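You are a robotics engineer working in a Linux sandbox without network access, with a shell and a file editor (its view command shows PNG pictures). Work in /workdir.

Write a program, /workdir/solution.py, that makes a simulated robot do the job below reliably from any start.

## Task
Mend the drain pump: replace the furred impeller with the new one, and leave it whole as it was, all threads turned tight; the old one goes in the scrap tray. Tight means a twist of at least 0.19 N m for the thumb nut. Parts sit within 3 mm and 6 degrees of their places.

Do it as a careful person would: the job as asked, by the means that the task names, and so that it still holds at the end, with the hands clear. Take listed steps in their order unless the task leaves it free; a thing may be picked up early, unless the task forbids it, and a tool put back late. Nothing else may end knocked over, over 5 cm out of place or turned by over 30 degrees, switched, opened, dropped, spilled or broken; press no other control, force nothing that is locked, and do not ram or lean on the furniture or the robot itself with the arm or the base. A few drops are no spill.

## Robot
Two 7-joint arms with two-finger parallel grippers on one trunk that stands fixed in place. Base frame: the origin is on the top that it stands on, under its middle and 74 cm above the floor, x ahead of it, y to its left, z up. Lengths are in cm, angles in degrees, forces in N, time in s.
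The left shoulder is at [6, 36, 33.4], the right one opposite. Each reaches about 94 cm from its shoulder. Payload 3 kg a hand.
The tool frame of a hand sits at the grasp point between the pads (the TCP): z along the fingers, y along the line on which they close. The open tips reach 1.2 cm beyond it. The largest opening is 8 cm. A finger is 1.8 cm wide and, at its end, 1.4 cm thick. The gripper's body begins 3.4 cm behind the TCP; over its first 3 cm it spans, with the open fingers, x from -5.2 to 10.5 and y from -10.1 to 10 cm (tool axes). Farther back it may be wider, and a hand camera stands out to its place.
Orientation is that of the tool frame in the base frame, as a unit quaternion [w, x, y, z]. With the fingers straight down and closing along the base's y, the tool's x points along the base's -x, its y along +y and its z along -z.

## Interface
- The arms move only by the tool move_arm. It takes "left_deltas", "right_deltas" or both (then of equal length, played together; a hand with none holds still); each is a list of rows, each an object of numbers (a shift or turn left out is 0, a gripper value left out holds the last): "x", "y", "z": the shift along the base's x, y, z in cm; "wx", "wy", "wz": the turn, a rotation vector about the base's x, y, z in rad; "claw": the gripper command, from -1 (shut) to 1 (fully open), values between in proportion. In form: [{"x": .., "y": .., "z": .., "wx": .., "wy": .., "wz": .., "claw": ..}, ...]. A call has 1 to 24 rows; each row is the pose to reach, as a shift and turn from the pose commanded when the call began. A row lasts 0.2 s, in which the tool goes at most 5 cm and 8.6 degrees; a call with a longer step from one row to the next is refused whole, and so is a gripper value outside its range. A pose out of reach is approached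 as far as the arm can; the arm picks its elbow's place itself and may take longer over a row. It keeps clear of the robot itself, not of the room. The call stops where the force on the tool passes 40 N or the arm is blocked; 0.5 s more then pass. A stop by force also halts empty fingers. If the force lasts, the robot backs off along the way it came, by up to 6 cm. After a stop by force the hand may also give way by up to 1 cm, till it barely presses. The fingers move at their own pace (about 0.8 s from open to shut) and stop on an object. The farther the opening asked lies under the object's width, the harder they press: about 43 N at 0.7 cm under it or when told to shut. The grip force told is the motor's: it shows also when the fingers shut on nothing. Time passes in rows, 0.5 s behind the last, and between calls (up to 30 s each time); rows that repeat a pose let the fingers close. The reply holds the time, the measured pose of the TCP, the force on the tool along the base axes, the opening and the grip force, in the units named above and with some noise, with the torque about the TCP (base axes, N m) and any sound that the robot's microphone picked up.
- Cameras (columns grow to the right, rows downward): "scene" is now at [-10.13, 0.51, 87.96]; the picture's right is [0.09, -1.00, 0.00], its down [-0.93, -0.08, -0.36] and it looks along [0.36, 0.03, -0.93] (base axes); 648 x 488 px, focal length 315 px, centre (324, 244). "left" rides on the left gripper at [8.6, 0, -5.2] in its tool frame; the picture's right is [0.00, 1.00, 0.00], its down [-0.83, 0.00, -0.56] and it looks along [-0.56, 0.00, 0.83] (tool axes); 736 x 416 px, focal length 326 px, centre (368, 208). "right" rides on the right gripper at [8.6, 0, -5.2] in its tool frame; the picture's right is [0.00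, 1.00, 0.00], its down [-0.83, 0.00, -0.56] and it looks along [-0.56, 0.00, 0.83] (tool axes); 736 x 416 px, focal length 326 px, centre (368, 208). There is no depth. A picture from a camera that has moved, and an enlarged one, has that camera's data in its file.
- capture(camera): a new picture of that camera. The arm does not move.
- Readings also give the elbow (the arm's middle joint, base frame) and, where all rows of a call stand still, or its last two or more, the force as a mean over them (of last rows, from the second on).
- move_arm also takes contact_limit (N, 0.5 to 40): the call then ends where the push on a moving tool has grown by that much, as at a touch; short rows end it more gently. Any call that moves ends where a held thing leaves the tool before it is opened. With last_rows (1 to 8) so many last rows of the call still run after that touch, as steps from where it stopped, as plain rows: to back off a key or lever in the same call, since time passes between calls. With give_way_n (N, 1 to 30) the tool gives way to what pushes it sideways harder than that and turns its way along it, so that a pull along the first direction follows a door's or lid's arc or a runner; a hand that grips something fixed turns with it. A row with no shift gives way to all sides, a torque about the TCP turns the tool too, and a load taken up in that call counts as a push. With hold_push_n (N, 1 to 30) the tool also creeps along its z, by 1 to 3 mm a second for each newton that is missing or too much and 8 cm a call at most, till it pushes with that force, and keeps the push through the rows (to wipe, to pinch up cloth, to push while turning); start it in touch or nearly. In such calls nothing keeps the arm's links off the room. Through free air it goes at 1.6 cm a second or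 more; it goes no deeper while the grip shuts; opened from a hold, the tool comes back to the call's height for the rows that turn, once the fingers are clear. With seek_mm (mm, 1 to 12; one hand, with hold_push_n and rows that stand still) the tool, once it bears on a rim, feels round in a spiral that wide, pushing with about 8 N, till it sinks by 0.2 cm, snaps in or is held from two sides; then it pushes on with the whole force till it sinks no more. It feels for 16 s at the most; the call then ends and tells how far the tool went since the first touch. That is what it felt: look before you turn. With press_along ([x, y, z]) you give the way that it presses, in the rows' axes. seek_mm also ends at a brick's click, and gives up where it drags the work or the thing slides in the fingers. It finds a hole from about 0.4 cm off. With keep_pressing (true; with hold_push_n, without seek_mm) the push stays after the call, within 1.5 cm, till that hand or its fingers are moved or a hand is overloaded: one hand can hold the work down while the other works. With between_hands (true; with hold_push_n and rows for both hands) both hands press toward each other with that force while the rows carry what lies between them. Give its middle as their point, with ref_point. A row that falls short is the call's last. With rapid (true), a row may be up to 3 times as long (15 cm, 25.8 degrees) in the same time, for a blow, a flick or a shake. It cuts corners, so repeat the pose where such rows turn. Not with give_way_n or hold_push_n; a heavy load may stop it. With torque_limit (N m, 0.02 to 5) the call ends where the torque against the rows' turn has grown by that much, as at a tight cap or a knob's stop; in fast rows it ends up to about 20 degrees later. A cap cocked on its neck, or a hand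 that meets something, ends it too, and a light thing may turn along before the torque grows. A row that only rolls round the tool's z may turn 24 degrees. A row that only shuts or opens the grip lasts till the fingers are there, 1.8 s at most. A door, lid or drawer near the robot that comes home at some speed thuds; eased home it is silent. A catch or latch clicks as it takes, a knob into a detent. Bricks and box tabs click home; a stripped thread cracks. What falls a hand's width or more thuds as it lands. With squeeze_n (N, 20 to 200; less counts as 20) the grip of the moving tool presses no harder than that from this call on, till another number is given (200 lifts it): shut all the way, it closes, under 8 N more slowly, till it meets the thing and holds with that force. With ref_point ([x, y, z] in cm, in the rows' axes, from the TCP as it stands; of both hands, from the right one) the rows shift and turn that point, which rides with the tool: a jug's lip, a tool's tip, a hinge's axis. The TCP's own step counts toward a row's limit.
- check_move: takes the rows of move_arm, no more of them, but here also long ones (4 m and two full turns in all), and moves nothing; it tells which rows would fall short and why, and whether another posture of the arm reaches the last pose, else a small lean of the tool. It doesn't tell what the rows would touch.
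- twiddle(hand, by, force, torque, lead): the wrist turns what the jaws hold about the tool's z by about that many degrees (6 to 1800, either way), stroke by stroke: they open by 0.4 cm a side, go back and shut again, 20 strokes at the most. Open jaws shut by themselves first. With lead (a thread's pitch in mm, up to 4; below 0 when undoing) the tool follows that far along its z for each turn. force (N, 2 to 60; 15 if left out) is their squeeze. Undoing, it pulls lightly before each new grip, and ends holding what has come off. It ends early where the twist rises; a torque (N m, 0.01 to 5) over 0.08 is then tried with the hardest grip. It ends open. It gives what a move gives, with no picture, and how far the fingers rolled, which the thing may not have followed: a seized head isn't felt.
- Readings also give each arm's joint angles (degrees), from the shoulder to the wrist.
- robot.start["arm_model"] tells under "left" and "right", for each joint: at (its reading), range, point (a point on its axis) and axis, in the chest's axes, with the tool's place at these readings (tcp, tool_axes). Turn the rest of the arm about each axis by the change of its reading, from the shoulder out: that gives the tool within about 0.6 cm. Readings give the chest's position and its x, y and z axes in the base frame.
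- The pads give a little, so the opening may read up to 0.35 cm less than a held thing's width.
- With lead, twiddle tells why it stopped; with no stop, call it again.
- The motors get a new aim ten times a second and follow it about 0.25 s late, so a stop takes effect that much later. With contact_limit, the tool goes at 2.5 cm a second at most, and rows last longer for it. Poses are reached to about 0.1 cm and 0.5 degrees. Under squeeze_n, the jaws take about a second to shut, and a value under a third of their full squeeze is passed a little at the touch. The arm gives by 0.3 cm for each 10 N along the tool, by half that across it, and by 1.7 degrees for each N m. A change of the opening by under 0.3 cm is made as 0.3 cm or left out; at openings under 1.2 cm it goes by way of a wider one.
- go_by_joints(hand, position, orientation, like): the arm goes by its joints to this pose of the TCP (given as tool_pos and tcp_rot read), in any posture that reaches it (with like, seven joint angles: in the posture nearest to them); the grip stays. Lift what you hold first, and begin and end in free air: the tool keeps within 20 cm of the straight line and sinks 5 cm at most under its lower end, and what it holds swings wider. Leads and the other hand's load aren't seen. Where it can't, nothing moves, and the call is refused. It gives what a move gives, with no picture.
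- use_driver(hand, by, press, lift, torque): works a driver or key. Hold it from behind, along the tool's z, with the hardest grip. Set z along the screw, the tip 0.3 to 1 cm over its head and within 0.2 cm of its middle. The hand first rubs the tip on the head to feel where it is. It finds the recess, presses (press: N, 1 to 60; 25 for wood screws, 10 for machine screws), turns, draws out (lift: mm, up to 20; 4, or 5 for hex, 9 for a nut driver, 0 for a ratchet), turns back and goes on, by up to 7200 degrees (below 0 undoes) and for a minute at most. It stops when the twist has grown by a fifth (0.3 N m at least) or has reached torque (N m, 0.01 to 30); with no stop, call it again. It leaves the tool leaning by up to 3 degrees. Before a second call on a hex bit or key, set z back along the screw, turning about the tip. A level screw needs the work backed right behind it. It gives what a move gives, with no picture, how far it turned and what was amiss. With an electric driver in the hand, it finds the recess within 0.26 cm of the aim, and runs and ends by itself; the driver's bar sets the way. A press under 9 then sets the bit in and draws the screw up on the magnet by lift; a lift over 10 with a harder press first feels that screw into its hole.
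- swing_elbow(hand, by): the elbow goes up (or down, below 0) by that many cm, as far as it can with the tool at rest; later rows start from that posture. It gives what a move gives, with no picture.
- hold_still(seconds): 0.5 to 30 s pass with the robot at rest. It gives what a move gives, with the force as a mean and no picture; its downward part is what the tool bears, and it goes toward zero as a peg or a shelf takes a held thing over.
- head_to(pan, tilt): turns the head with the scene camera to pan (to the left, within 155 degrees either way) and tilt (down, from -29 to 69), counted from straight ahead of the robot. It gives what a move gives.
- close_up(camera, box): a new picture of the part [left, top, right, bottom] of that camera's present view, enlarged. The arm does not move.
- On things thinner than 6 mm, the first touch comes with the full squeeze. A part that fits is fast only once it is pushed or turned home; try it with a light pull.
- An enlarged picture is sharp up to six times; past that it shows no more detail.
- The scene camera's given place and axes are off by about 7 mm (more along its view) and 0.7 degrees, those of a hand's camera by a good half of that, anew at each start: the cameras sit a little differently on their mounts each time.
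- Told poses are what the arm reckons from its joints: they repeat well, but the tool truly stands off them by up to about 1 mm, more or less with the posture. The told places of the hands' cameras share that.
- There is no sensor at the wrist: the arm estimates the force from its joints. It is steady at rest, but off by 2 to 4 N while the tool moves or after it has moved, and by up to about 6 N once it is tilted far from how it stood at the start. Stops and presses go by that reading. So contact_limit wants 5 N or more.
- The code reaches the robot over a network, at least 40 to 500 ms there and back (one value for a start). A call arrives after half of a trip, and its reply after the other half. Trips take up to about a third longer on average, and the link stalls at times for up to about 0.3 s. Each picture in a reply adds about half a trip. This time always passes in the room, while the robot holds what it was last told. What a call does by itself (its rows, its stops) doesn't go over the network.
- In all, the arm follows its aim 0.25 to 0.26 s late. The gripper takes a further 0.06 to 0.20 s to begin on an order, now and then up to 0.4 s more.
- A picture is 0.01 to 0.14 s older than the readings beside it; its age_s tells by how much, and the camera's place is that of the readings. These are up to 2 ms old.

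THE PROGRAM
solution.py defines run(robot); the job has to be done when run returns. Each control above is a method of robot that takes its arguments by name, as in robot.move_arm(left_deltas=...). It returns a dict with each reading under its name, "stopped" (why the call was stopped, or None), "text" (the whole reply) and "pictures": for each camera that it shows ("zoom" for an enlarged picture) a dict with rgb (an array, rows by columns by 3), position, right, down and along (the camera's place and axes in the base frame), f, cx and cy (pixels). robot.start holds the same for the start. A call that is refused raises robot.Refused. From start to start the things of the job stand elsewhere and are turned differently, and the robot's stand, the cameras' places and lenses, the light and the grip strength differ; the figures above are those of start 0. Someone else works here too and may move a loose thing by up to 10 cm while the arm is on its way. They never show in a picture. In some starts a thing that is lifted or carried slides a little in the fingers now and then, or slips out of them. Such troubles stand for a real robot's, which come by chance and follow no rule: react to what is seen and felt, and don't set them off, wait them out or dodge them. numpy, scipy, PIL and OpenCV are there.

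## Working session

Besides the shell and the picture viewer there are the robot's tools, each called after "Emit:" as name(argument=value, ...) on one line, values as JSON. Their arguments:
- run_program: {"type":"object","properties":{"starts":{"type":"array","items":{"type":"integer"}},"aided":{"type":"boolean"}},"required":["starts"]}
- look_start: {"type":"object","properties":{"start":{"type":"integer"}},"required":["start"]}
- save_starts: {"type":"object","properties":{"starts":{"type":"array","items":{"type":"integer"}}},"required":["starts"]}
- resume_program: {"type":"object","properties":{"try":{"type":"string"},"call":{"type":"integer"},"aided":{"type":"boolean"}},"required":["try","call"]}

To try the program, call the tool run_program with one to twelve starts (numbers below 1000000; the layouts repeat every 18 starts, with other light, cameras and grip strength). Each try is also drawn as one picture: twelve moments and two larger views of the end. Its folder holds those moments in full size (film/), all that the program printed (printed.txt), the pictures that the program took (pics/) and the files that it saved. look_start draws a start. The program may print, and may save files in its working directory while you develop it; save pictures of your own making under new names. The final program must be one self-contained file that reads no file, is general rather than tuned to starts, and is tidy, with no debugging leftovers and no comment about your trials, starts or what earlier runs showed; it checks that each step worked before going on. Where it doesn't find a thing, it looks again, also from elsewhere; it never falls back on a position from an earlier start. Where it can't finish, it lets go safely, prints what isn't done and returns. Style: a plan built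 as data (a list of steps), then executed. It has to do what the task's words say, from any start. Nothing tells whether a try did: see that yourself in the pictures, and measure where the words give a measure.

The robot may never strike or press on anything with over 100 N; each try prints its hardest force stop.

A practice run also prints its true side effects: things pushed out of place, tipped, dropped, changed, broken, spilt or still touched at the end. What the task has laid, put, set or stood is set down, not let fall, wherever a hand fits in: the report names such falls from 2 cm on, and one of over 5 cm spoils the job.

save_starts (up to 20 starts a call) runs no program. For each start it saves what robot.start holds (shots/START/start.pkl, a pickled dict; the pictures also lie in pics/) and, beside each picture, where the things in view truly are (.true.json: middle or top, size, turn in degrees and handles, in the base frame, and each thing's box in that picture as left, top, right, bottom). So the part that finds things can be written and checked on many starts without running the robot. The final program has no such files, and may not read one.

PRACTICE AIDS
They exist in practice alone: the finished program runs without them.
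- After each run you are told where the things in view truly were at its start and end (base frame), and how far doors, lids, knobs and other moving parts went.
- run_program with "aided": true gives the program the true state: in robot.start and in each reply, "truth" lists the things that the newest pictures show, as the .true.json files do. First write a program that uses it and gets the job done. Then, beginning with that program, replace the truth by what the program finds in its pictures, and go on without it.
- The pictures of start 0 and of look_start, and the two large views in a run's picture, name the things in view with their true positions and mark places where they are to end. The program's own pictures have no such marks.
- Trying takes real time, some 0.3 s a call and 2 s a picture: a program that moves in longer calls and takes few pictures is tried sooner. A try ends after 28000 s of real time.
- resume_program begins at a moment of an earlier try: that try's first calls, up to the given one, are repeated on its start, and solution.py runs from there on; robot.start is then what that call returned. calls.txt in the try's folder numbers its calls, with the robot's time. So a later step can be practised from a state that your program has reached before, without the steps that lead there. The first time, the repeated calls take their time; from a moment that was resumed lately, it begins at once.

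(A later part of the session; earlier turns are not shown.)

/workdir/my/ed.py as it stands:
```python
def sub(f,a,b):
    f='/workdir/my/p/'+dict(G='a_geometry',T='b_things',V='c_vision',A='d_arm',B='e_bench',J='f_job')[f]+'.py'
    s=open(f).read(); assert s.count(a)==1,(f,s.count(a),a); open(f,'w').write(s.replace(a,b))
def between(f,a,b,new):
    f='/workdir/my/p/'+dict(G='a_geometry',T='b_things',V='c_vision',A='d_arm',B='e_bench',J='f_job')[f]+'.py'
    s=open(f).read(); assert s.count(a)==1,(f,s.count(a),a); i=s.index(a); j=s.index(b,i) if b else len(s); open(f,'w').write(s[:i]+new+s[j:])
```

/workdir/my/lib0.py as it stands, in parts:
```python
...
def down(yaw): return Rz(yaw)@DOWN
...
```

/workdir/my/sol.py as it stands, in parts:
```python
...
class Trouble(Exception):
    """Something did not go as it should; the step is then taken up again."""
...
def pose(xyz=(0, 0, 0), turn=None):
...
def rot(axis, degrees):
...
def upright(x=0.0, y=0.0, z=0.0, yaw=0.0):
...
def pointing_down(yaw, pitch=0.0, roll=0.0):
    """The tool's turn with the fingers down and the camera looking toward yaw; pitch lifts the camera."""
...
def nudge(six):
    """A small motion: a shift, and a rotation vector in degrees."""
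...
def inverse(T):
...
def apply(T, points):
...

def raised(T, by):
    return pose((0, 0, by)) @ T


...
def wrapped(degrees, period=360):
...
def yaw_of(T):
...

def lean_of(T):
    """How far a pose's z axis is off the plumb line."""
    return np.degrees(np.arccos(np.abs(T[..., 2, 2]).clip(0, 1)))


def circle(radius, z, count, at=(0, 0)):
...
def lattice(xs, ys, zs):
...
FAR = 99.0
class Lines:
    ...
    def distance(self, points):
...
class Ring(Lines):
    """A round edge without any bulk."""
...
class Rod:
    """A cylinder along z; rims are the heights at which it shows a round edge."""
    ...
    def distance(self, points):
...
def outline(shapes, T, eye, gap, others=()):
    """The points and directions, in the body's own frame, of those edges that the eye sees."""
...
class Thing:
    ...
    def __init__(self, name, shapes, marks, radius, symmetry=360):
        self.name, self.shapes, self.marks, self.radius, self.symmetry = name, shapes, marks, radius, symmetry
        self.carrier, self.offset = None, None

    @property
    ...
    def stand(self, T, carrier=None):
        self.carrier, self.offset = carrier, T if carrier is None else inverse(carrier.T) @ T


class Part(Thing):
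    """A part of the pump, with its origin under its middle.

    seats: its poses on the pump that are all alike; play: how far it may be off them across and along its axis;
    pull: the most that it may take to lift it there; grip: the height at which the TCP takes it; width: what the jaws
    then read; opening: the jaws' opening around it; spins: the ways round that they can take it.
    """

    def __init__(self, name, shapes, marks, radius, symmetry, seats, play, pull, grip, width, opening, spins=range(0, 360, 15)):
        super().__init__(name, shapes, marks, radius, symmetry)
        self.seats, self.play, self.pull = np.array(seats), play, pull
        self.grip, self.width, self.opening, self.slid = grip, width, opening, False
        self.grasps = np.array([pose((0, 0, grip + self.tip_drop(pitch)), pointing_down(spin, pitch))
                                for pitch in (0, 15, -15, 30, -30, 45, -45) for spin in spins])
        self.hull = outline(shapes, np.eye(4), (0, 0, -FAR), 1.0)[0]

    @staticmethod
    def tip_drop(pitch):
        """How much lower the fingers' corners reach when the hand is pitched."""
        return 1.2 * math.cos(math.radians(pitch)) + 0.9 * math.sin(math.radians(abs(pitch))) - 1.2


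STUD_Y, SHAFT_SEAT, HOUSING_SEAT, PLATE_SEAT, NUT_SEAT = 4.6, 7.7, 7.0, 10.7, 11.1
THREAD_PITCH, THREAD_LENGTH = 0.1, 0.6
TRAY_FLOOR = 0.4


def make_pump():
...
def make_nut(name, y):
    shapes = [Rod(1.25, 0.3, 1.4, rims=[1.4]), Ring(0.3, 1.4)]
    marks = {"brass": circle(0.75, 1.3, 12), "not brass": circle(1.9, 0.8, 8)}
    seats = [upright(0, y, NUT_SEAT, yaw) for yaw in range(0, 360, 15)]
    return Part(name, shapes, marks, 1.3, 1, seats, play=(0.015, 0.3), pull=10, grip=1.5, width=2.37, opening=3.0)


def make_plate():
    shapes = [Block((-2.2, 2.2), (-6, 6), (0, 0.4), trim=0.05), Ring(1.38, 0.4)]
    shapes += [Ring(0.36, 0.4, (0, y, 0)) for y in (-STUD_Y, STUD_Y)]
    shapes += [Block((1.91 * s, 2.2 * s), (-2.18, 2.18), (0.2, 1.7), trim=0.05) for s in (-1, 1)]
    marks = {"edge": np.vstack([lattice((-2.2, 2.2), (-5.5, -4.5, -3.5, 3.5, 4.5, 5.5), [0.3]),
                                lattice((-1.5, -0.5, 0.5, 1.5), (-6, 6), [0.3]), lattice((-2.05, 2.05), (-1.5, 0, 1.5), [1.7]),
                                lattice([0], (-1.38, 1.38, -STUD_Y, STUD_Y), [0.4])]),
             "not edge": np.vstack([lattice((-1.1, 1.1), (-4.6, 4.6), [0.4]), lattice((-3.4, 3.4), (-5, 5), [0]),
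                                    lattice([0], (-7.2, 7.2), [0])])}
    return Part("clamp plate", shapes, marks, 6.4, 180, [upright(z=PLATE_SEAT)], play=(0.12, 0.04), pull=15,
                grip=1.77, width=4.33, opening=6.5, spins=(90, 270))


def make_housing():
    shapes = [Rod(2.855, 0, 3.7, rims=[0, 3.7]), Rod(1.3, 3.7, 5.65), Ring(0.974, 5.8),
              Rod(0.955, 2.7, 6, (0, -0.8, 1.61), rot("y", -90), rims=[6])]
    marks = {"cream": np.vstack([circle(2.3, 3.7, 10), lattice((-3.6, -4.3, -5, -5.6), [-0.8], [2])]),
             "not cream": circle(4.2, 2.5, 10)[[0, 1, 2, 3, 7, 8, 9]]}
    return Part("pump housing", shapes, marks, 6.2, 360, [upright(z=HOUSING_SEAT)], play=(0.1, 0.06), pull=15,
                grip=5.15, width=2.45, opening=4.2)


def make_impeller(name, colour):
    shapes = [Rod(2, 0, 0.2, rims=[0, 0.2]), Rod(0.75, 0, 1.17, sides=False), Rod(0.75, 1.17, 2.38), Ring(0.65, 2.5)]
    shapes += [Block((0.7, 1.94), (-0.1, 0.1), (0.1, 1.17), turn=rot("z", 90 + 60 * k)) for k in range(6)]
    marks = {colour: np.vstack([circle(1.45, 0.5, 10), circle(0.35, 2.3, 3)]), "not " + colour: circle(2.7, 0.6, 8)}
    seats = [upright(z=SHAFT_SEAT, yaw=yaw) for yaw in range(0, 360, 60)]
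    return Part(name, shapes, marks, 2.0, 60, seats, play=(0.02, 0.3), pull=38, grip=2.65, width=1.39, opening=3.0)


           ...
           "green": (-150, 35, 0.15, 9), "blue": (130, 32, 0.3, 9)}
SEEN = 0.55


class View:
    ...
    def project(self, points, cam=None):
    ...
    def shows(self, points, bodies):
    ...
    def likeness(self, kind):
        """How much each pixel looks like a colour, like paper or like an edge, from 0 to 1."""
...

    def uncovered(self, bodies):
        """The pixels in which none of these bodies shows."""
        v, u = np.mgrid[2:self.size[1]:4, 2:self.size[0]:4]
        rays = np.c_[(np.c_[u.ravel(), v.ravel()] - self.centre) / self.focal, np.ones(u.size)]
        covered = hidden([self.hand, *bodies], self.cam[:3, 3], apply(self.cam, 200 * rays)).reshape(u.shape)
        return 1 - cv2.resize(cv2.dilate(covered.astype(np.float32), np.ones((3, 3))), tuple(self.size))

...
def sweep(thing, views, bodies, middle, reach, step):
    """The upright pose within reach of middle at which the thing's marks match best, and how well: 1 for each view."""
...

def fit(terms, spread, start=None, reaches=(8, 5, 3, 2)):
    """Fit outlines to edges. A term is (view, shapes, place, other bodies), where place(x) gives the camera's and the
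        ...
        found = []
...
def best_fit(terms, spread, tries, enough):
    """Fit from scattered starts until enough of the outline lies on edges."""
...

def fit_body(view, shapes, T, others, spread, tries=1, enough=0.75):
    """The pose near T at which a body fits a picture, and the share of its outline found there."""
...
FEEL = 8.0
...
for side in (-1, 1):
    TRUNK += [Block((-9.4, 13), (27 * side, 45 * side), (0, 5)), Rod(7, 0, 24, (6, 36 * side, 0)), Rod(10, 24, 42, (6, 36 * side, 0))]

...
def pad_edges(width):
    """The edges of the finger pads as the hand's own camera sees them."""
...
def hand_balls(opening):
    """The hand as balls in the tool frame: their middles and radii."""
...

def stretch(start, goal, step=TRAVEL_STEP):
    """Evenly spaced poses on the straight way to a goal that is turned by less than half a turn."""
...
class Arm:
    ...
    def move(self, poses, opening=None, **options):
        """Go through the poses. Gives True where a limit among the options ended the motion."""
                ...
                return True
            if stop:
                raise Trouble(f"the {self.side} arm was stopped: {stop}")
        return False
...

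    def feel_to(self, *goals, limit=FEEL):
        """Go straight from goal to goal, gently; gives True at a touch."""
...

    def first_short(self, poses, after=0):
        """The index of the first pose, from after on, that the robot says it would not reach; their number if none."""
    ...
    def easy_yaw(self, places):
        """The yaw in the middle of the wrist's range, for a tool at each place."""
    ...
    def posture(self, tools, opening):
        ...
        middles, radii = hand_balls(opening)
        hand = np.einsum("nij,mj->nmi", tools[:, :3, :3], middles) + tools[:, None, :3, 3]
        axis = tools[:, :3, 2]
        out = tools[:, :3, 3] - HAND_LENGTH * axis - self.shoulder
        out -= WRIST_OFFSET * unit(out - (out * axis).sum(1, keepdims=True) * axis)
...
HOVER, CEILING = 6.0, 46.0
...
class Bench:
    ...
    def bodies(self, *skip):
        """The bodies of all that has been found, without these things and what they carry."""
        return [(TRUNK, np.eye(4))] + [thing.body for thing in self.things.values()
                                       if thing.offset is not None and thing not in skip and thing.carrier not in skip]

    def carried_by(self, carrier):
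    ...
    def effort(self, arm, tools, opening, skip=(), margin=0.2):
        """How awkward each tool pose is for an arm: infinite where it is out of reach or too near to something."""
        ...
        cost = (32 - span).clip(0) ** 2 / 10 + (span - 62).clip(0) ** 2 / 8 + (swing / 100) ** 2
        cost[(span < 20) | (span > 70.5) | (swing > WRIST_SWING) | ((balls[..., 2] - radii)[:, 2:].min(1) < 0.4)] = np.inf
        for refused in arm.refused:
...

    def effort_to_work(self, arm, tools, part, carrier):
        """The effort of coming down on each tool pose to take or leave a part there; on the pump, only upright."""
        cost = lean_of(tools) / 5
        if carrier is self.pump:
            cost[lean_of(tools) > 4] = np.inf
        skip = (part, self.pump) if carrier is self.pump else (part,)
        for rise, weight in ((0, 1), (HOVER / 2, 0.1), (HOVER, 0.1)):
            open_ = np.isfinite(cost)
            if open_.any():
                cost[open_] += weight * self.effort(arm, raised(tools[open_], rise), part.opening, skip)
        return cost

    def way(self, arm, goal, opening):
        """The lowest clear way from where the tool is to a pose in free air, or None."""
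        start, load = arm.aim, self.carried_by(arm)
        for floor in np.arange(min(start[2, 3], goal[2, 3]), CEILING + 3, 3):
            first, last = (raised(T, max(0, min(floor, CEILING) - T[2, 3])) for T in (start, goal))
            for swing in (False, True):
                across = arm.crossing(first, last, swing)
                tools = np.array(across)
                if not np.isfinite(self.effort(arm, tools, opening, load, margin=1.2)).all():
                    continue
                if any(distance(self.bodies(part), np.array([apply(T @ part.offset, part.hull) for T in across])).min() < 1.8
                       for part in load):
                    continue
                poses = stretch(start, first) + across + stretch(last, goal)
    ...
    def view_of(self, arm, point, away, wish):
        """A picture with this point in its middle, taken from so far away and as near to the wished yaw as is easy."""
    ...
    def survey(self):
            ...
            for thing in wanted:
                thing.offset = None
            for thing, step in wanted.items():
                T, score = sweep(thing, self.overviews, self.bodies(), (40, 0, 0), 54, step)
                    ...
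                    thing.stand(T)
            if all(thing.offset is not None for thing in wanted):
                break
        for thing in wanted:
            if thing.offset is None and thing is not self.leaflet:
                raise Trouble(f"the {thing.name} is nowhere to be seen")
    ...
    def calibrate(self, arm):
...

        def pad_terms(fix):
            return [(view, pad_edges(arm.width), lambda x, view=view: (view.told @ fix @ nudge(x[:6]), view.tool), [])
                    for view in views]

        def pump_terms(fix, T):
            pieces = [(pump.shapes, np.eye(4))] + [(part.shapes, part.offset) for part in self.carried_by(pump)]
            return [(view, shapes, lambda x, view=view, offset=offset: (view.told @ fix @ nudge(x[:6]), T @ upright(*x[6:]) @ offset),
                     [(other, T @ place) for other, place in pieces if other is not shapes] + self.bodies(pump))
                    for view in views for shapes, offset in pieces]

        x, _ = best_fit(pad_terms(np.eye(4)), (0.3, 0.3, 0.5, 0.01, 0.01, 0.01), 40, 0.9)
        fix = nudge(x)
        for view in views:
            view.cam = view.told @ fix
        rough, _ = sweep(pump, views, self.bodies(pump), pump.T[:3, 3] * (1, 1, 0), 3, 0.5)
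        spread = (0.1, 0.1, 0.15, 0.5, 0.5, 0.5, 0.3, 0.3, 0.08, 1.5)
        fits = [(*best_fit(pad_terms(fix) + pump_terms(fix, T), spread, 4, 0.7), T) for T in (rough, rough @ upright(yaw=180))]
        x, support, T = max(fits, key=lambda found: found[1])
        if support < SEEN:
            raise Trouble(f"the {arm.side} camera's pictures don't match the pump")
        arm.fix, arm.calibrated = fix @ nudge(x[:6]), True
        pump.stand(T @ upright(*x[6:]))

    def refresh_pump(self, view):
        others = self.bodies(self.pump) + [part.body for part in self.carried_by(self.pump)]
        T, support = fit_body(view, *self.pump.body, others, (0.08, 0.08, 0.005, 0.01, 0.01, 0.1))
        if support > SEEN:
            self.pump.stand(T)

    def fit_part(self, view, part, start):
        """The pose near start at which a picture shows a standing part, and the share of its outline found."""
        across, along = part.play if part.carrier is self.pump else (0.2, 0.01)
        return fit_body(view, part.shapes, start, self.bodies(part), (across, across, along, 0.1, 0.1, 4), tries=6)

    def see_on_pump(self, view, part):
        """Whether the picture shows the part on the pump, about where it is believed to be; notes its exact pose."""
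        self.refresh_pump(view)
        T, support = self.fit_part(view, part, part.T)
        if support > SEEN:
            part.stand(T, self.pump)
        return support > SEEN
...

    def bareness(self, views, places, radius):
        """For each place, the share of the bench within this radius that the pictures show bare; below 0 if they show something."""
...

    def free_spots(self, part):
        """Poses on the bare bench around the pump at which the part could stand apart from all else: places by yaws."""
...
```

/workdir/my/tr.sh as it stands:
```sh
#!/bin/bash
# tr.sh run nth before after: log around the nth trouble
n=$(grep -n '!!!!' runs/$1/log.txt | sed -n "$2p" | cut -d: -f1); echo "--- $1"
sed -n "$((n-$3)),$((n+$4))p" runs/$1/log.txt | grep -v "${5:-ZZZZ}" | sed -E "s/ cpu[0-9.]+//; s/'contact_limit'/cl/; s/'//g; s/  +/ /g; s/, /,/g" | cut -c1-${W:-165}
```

View /workdir/runs/027_start5/film.png

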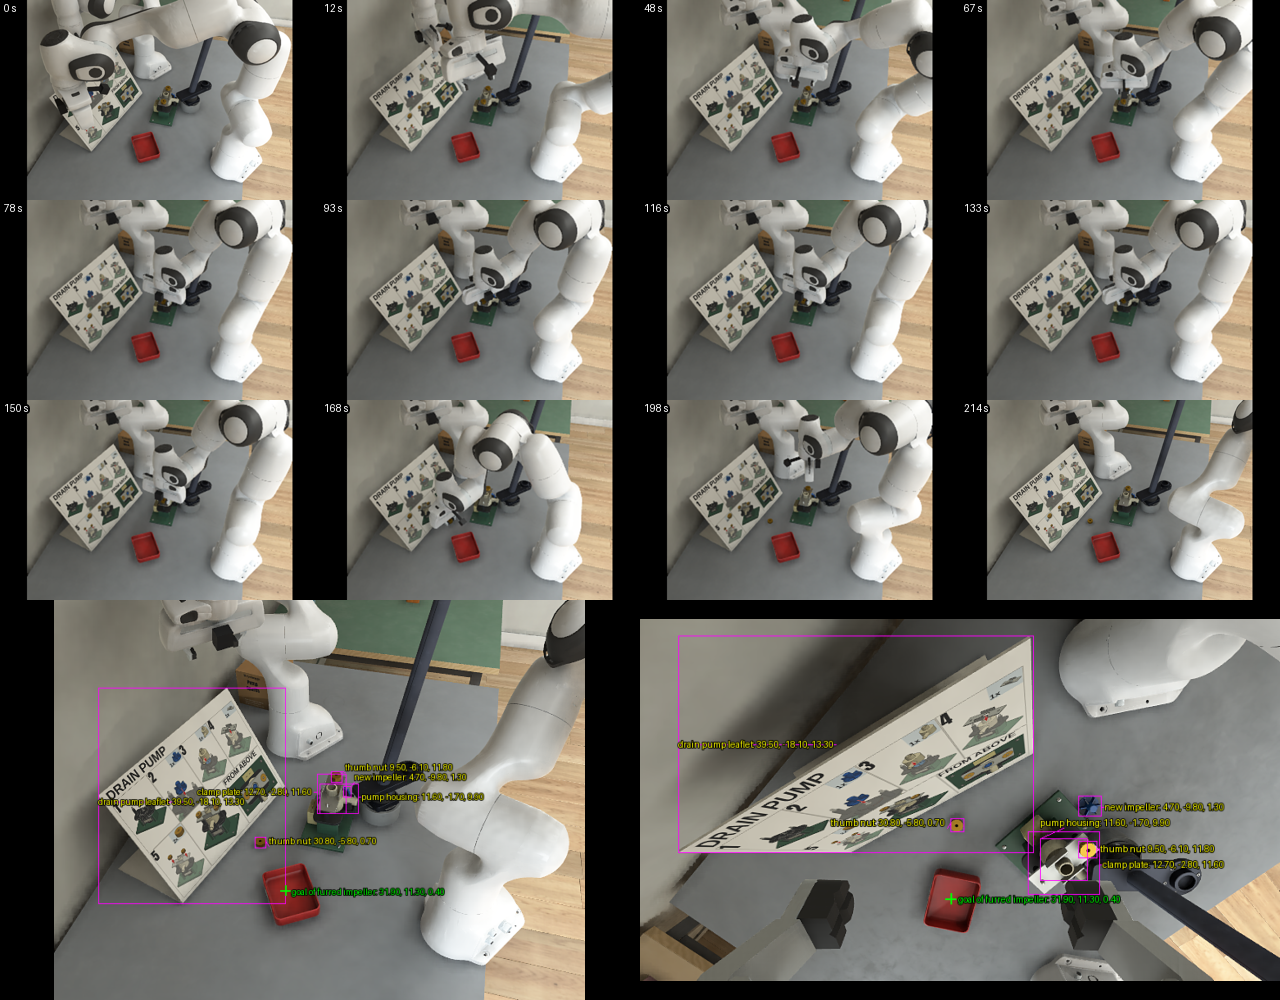

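```bash
cd /workdir && cp -r my/p my/p_v1
python3 - <<'EOF'
import sys; sys.path.insert(0,'my')
from ed import *
# ---------------- things
between('T','class Part(Thing):','STUD_Y, SHAFT_SEAT','''class Grip:
    """Tool poses that take a part by one feature, the best first; what the jaws then read, and their opening around it."""

    def __init__(self, width, opening, grasps):
        self.width, self.opening, self.grasps = width, opening, np.array(grasps)


def from_above(height, spins=range(0, 360, 15)):
    """Grasps on a part's axis that keep the finger tips at the same level however the hand is pitched."""
    turns = [pointing_down(spin, pitch) for pitch in (0, 15, -15, 30, -30, 45, -45) for spin in spins]
    return [pose((0, 0, height - FINGER_TIP[2] + np.abs(turn[2]) @ FINGER_TIP), turn) for turn in turns]


def from_all_sides(*points, spins=range(0, 360, 15)):
    turns = [pointing_down(spin, pitch) for pitch in range(0, 360, 15) for spin in spins]
    return [pose(point - back * turn[:, 2], turn) for back in (0, 0.25, 0.5, 0.75) for point in points for turn in turns]


class Part(Thing):
    """A part of the pump, with its origin under its middle.

    seats: its poses on the pump that are all alike; play: how far it may be off them across and along its axis;
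    pull: the most that it may take to lift it there; grips: the usual one, then those for a part that has fallen.
    """

    def __init__(self, name, shapes, marks, radius, symmetry, colour, seats, play, pull, grips):
        super().__init__(name, shapes, marks, radius, symmetry)
        self.colour, self.seats, self.play, self.pull = colour, np.array(seats), play, pull
        self.grips, self.grip, self.slid = grips, grips[0], False
        self.hull = np.vstack([outline(shapes, np.eye(4), eye, 1.0)[0] for eye in FAR * np.vstack([np.eye(3), -np.eye(3)])])
        self.hull = np.unique(self.hull.round(1), axis=0)

    @property
    def level(self):
        """Whether it stands upright on the bench or on what carries it."""
        return tilt_of(self.offset) < 4 and (self.carrier is not None or self.offset[2, 3] < 0.25)


class Nut(Part):
    @property
    def thread_left(self):
        """How far the nut is, on its stud, from being right down."""
        return self.offset[2, 3] - NUT_SEAT

    def tool(self, yaw, T=None):
        return pose(apply(self.T if T is None else T, self.grips[0].grasps[0, :3, 3]), pointing_down(yaw))


''')
sub('T','''        self.carrier, self.offset = None, None
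''','''        self.carrier, self.offset, self.lost = None, None, True
''')
sub('T','''inverse(carrier.T) @ T
''','''inverse(carrier.T) @ T
        self.lost = False
''')
sub('T','TRAY_FLOOR = 0.4\n','TRAY_FLOOR = 0.4\nFINGER_TIP = (0.9, 0, 1.2)\n')
sub('T','''    shapes = [Rod(1.25, 0.3, 1.4, rims=[1.4]), Ring(0.3, 1.4)]''','''    shapes = [Rod(1.25, 0, 1.4, rims=[0, 1.4]), Ring(0.3, 0), Ring(0.3, 1.4)]''')
sub('T','''    return Part(name, shapes, marks, 1.3, 1, seats, play=(0.015, 0.3), pull=10, grip=1.5, width=2.37, opening=3.0)''',
'''    grips = [Grip(2.37, 3.0, from_above(1.5)), Grip(2.37, 4.0, from_all_sides((0, 0, 0.7)))]
    return Nut(name, shapes, marks, 1.3, 1, "brass", seats, play=(0.015, 0.3), pull=10, grips=grips)''')
sub('T','''    return Part("clamp plate", shapes, marks, 6.4, 180, [upright(z=PLATE_SEAT)], play=(0.12, 0.04), pull=15,
                grip=1.77, width=4.33, opening=6.5, spins=(90, 270))''',
'''    across = from_all_sides((0, 0, 1.3), (0, -1.8, 1.3), (0, 1.8, 1.3), (0, -4.5, 0.2), (0, 4.5, 0.2), spins=(90, 270))
    by_a_tab = from_all_sides((-2.05, 0, 1.3), (2.05, 0, 1.3), spins=(0, 180))
    grips = [Grip(4.33, 6.5, from_above(1.77, spins=(90, 270))), Grip(4.35, 6.5, across + by_a_tab)]
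    return Part("clamp plate", shapes, marks, 6.4, 180, "grey", [upright(z=PLATE_SEAT)], play=(0.12, 0.04), pull=15, grips=grips)''')
sub('T','''    return Part("pump housing", shapes, marks, 6.2, 360, [upright(z=HOUSING_SEAT)], play=(0.1, 0.06), pull=15,
                grip=5.15, width=2.45, opening=4.2)''',
'''    grips = [Grip(2.45, 4.2, from_above(5.15)), Grip(2.45, 4.6, from_all_sides((0, 0, 5))),
             Grip(5.6, 8, from_all_sides((0, 0, 1.85)))]
    return Part("pump housing", shapes, marks, 6.2, 360, "cream", [upright(z=HOUSING_SEAT)], play=(0.1, 0.06), pull=15, grips=grips)''')
sub('T','''    return Part(name, shapes, marks, 2.0, 60, seats, play=(0.02, 0.3), pull=38, grip=2.65, width=1.39, opening=3.0)''',
'''    grips = [Grip(1.39, 3.0, from_above(2.65)), Grip(3.9, 6.0, from_all_sides((0, 0, 0.5)))]
    return Part(name, shapes, marks, 2.0, 60, colour, seats, play=(0.02, 0.3), pull=38, grips=grips)''')
sub('G','''def lean_of(T):
    """How far a pose's z axis is off the plumb line."""
    return np.degrees(np.arccos(np.abs(T[..., 2, 2]).clip(0, 1)))
''','''def tilt_of(T):
    """How far a pose's z axis is from pointing up."""
    return np.degrees(np.arccos(T[..., 2, 2].clip(-1, 1)))
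''')
sub('G','''def raised(T, by):''','''def apply_all(poses, points):
    return np.einsum("...ij,mj->...mi", poses[..., :3, :3], points) + poses[..., None, :3, 3]


def raised(T, by):''')
# ---------------- vision
sub('V','''    def uncovered(self, bodies):''','''    def edge_maps(self):
        """For each direction, how near each pixel is to an edge that faces that way, rather than to clutter."""
        dv, du = np.gradient(self.tone, axis=(0, 1))
        slope = np.sqrt((du * du + dv * dv).mean(2)) + 1e-6
        edge, maps = np.clip(slope / self.grain / 3 - 0.7, 0, 1), []
        for k in range(DIRECTIONS):
            cos, sin = math.cos(k * math.pi / DIRECTIONS), math.sin(k * math.pi / DIRECTIONS)
            facing = np.square(du * cos + dv * sin).mean(2) / slope ** 2
            maps.append(cv2.GaussianBlur(cv2.dilate(edge * facing ** 5, np.ones((5, 5))), (0, 0), 1.5))
        return np.array(maps) - 0.5 * np.mean(maps, axis=0)

    def uncovered(self, bodies):''')
sub('V','SEEN = 0.55\n','SEEN, DIRECTIONS = 0.55, 8\n')
sub('V','''def fit(terms, spread''','''def orientations(part, least, most):
    """Evenly spread turns of a part with its tilt between these bounds."""
    spins = np.arange(0, part.symmetry, 60 / part.radius)
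    return [rot("ZYZ", (toward, tilt, spin - toward)) for tilt in range(least, most + 1, 20) for spin in spins
            for toward in np.linspace(0, 360, max(1, round(16 * math.sin(math.radians(tilt)))), endpoint=False)]


def scan(part, views, turns, middle, supports, cover, reach=15, step=0.6):
    """Rough poses near middle, the likeliest first, at which a part may lie on the bench or on the supports."""
    centre, offsets = part.hull.mean(0), np.arange(-reach, reach + step / 2, step)
    places = middle + lattice(offsets, offsets, np.arange(step, 15, step))
    gaps = distance(supports, places)
    wanted = (gaps > 0.1) & (np.minimum(gaps, places[:, 2]) < 3.5)
    places, gaps, evidence, found = places[wanted], gaps[wanted], [], []
    for view in views:
        maps = np.concatenate([view.edge_maps(), [view.likeness(part.colour) - 0.3]]) * view.uncovered(cover)
        local = apply(inverse(view.cam), places).astype(np.float32)
        evidence.append((view, np.vstack(maps).astype(np.float32), local, view.shows(places, supports + cover)))
    for turn in turns:
        height = -((part.hull - centre) @ turn[2]).min()
        lies = (places[:, 2] > height - step / 2) & ((places[:, 2] < height + step / 2) | (gaps < min(height, 2.5) + step))
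        T, scores = pose(middle - turn @ centre, turn), np.zeros(len(places))
        for view, maps, local, shown in evidence:
            points, along = outline(part.shapes, T, view.cam[:3, 3], 0.25)
            some = np.linspace(0, len(points) - 1, 48).astype(int)
            points, along, inner = points[some], along[some], np.arange(48) % 4 == 0
            du, dv = (view.project(apply(T, points + 0.01 * along)) - view.project(apply(T, points))).T
            layers = np.where(inner, DIRECTIONS, np.round(np.arctan2(du, -dv) / math.pi * DIRECTIONS) % DIRECTIONS)
            spokes = np.where(inner[:, None], 0.7, 1) * (points - centre) @ turn.T @ view.cam[:3, :3]
            x, y, z = (local[lies & shown, axis, None] + spokes[:, axis].astype(np.float32) for axis in range(3))
            if len(z):
                u, v = x / z * view.focal + (view.centre[0] - 0.5), y / z * view.focal + (view.centre[1] - 0.5)
                v = v.clip(0, view.size[1] - 1) + layers * view.size[1]
                scores[lies & shown] += cv2.remap(maps, u.astype(np.float32), v.astype(np.float32), cv2.INTER_NEAREST).mean(1) - 0.15
        for _ in range(3):
            best = scores.argmax()
            found.append((scores[best], pose(places[best] - turn @ centre, turn)))
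            scores[np.abs(places - places[best]).max(1) < 2] = 0
    return [T for _, T in sorted(found, key=lambda pair: -pair[0])]


def fit(terms, spread''')
between('V','def fit_body(','','''def fit_body(views, shapes, T, others, spread, tries=1, enough=0.75):
    """The pose near T at which a body fits the pictures, and the share of its outline found there."""
    terms = [(view, shapes, lambda x, view=view: (view.cam, T @ nudge(x)), others) for view in views]
    x, support = best_fit(terms, spread, tries, enough)
    return T @ nudge(x), support


''')
# ---------------- arm
sub('A','Rod(10, 24, 42, (6, 36 * side, 0))','Rod(7.5, 24, 41, (6, 36 * side, 0))')
sub('A','''def stretch(start''','''def clear_of_bench(tools, opening):
    middles, radii = hand_balls(opening)
    tips = tools[:, 2, 3] - np.abs(tools[:, 2, :3]) @ np.add(FINGER_TIP, (0, opening / 2 + 1.4, 0))
    return (tips > 0.12) & ((apply_all(tools, middles[2:])[..., 2] - radii[2:]).min(1) > 0.4) & (tilt_of(tools) > 100)


def most_upright(part, grasp):
    """The pose on the bench, tipped as little as the hand allows, in which this grasp can leave a part."""
    angles = sorted(range(-175, 181, 5), key=abs)
    turns = Rotation.from_rotvec(np.outer(angles, grasp[:3, 1]), degrees=True).as_matrix()
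    poses = np.array([pose((0, 0, -(part.hull @ turn[2]).min()), turn) for turn in turns])
    return poses[clear_of_bench(poses @ grasp, part.grip.opening).argmax()]


def stretch(start''')
between('A','    def feel_to(','    def first_short','''    def feel_to(self, *goals, limit=FEEL, step=0.5):
        """Go straight from goal to goal, gently; gives True at a touch."""
        poses = [self.aim]
        for goal in goals:
            poses += stretch(poses[-1], goal, step)
        return self.move(poses[1:], contact_limit=limit)

    def come_down(self, tool, beyond=0.0, limit=FEEL):
        """Come straight down on a pose, making good the arm's own error shortly before; gives True at a touch."""
        if self.feel_to(raised(tool, self.aim[2, 3] - tool[2, 3] - 0.3), raised(tool, 2.7), limit=limit):
            return True
        self.aim = self.T
        return self.feel_to(raised(tool, 2.4), raised(tool, -beyond), limit=limit, step=0.2)

''')
sub('A','''        hand = np.einsum("nij,mj->nmi", tools[:, :3, :3], middles) + tools[:, None, :3, 3]
        axis = tools[:, :3, 2]
''','''        hand, axis = apply_all(tools, middles), tools[:, :3, 2]
''')
sub('A','''            if stop:
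                raise''','''            if stop == "out of reach":
                self.refused.append(some[-1])
            if stop:
                raise''')
# ---------------- bench
sub('B','if thing.offset is not None and thing not in skip','if not thing.lost and thing not in skip')
sub('B',' | ((balls[..., 2] - radii)[:, 2:].min(1) < 0.4)] = np.inf',' | ~clear_of_bench(tools, opening)] = np.inf')
between('B','    def effort_to_work(','    def way(','''    def effort_to_work(self, arm, tools, part, carrier):
        """The effort of coming down on each tool pose to take or leave a part there; on the pump, only upright."""
        lean, on_pump = 180 - tilt_of(tools), carrier is self.pump
        cost = np.where((lean > (4 if on_pump else 80)) | (np.abs(tools[:, 2, 1]) > 0.36), np.inf, lean / 5)
        if on_pump and isinstance(part, Nut):
            low, high = self.free_swing(arm, part)
            cost += np.abs(arm.angles(tools)[0] - (low + high) / 2) / 3 + (2000 / (high - low) if high > low else np.inf)
        for rise, weight in ((0, 1), (HOVER / 2, 0.1), (HOVER, 0.1)):
            open_ = np.isfinite(cost)
            if open_.any():
                skip = (part, self.pump) if on_pump else (part,)
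                cost[open_] += weight * self.effort(arm, raised(tools[open_], rise), part.grip.opening, skip)
        return cost

    def free_swing(self, arm, nut):
        """The ends of the longest run of yaws through which a hand has room to turn on a nut's stud."""
        seat = self.pump.T @ nut.seats[0]
        yaws = arm.easy_yaw(seat[:3, 3]) + np.arange(-150, 151, 5)
        tools = np.array([nut.tool(yaw, seat) for yaw in yaws])
        free = np.isfinite(self.effort(arm, tools, nut.grip.opening, (nut, self.pump), margin=1.0))
        runs = [list(run) for is_free, run in itertools.groupby(range(len(yaws)), free.__getitem__) if is_free]
        longest = max(runs, key=len, default=[0])
        return yaws[longest[0]], yaws[longest[-1]]

''')
sub('B','np.array([apply(T @ part.offset, part.hull) for T in across])','apply_all(tools @ part.offset, part.hull)')
sub('B','''                thing.offset = None
''','''                thing.lost = True
''')
sub('B','if all(thing.offset is not None for thing in wanted):','if not any(thing.lost for thing in wanted):')
sub('B','if thing.offset is None and thing is not self.leaflet:','if thing.lost and thing is not self.leaflet:')
between('B','        def pad_terms(fix):','    def bareness(','''        def pad_terms(fix):
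            return [(view, pad_edges(arm.width),
                     lambda x, view=view: (view.told @ fix @ nudge(x[:6]), view.tool @ pose((x[6], 0, x[7]))), [])
                    for view in views]

        def pump_terms(fix, T):
            pieces = [(pump.shapes, np.eye(4))] + [(part.shapes, part.offset) for part in self.carried_by(pump)]
            return [(view, shapes, lambda x, view=view, offset=offset: (view.told @ fix @ nudge(x[:6]), T @ upright(*x[8:]) @ offset),
                     [(other, T @ place) for other, place in pieces if other is not shapes] + self.bodies(pump))
                    for view in views for shapes, offset in pieces]

        x, _ = best_fit(pad_terms(np.eye(4)), (0.3, 0.3, 0.5, 0.01, 0.01, 0.01, 0.001, 0.001), 40, 0.9)
        fix, guesses = nudge(x[:6]), [upright(*pump.T[:2, 3], 0, yaw_of(pump.T))]
        for view in views:
            view.cam = view.told @ fix
        if not any(other.calibrated for other in self.arms):
            rough, _ = sweep(pump, views, self.bodies(pump), guesses[0][:3, 3], 3, 0.5)
            guesses = [rough, rough @ upright(yaw=180)]
        spread = (0.15, 0.1, 0.15, 0.5, 0.5, 0.5, 0.05, 0.05, 0.3, 0.3, 0.05, 1.5)
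        fits = [(*best_fit(pad_terms(fix) + pump_terms(fix, T), spread, 4, 0.7), T) for T in guesses]
        x, support, T = max(fits, key=lambda found: found[1])
        if support < SEEN:
            raise Trouble(f"the {arm.side} camera's pictures don't match the pump")
        arm.fix, arm.calibrated = fix @ nudge(x[:6]), True
        pump.stand(T @ upright(*x[8:]))

    def refresh_pump(self, view):
        others = self.bodies(self.pump) + [part.body for part in self.carried_by(self.pump)]
        T, support = fit_body([view], *self.pump.body, others, (0.08, 0.08, 0.005, 0.01, 0.01, 0.1))
        if support > SEEN:
            self.pump.stand(T)

    def fit_part(self, view, part, start):
        """The pose near start at which a picture shows a part that is at rest, and the share of its outline found."""
        across, along = part.play if part.carrier is self.pump else (0.2, 0.01)
        spread = (across, across, along, 0.1, 0.1, 4) if part.level else (0.1, 0.1, 0.1, 2, 2, 2)
        return fit_body([view], part.shapes, start, self.bodies(part), spread, tries=6)

    def see_on_pump(self, view, part):
        """Whether the picture shows the part on the pump, about where it is believed to be; notes its exact pose."""
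        self.refresh_pump(view)
        T, support = self.fit_part(view, part, part.T)
        if support > SEEN:
            part.stand(T, self.pump)
        return support > SEEN

    def see_loose(self, view, thing, reach=14):
        """Whether the picture shows a loose thing within reach of where it was last; notes its pose."""
        last, step = thing.T, max(0.3, reach / 70) if thing in self.parts else 0.8
        T, score = sweep(thing, [view], self.bodies(thing, thing.carrier or thing), last[:3, 3], reach, step)
        seen = score > 0.35
        if thing in self.parts:
            yaws = range(0, thing.symmetry, 15) if thing.symmetry < 90 else [0]
            starts = [last] + [T @ upright(yaw=yaw) for yaw in yaws if seen and thing.level]
            T, support = max((self.fit_part(view, thing, start) for start in starts), key=lambda found: found[1])
            seen = support > SEEN
        if seen:
            turns = round(wrapped(yaw_of(last) - yaw_of(T)) / thing.symmetry)
            thing.stand(T @ upright(yaw=turns * thing.symmetry), thing.carrier)
        return seen

    def see_fallen(self, views, part, middle):
        """Whether pictures from several sides show the part lying anyhow near middle; notes its pose and what carries it."""
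        others, supports = self.bodies(part), self.bodies(part, self.leaflet)[1:]
        cover = self.bodies(self.pump, self.tray, part)

        def tried(start):
            T, support = fit_body(views, part.shapes, start, others, (0.4, 0.4, 0.4, 8, 8, 8))
            return support - 0.3 * (1 - np.mean([view.shows(apply(T, part.hull), others) for view in views])), T
        found = [tried(part.T), tried(self.pump.T @ part.seats[0])]
        for least, most in ((0, 20), (40, 90 if isinstance(part, Nut) else 180)):
            if max(score for score, _ in found) < 0.8:
                found += map(tried, scan(part, views, orientations(part, least, most), middle, supports, cover)[:20])
        score, T = max(found, key=lambda pair: pair[0])
        if score < SEEN:
            return False
        on_pump = inverse(self.pump.T) @ T
        off_seat = on_pump[:3, 3] - part.seats[0, :3, 3]
        if tilt_of(T) < 4 and np.hypot(*off_seat[:2]) < 0.3 and -0.3 < off_seat[2] < 1.2:
            part.stand(upright(*T[:3, 3], yaw_of(T)), self.pump)
        elif tilt_of(T) < 4 and T[2, 3] < 0.25:
            part.stand(upright(*T[:2, 3], 0, yaw_of(T)))
        else:
            part.stand(T)
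        return True

    def search(self, thing):
        """Look for a loose thing from several sides, first at its last place and then around it."""
        arm, last = self.worker, thing.T[:3, 3] * (1, 1, 0)
        for place in (last, *circle(20, 0, 6, last)):
            views = []
            for turn in (0, 115, -115):
                view = self.view_of(arm, place + (0, 0, 3), 29, arm.easy_yaw(place) + turn)
                if view and not thing.lost and self.see_loose(view, thing, reach=40):
                    return
                views += [view] if view else []
            if thing in self.parts and len(views) > 1 and self.see_fallen(views, thing, place):
                return
        raise Trouble(f"the {thing.name} can't be found")

''')
between('B','    def free_spots(','','''    def free_spots(self, part, rest):
        """Poses like rest on the bare bench around the pump, places by yaws, and the room that the part has in each."""
        offsets = np.arange(-36, 37, 3)
        places = self.pump.T[:3, 3] * (1, 1, 0) + lattice(offsets, offsets, [0])
        places = places[self.bareness(self.overviews, places, part.radius + 3) > 0.5]
        spots = np.array([upright(*place, yaw) for place in places for yaw in range(0, 360, 30)]).reshape(-1, 12, 4, 4)
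        footprint = np.unique(np.c_[part.hull[:, :2].round(), np.ones(len(part.hull))], axis=0)
        return spots @ rest, distance(self.bodies(part), apply_all(spots, footprint)).min(2)


''')
EOF
cat my/p/f_job.py | sed -n 1,60p | head -5
```

```text
# ---------------------------------------------------------------- handling the parts

SHUT, FULL_SQUEEZE, NUT_SQUEEZE = 0.0, 200, 40
BEARING_TWIST, TIGHT_TWIST, PRESS_HOME, PRESS_FIT = 0.29, 0.24, 30, 1.0
LEAST_STROKE, MOST_TURNING = 39, 2 * 360 * THREAD_LENGTH / THREAD_PITCH
```

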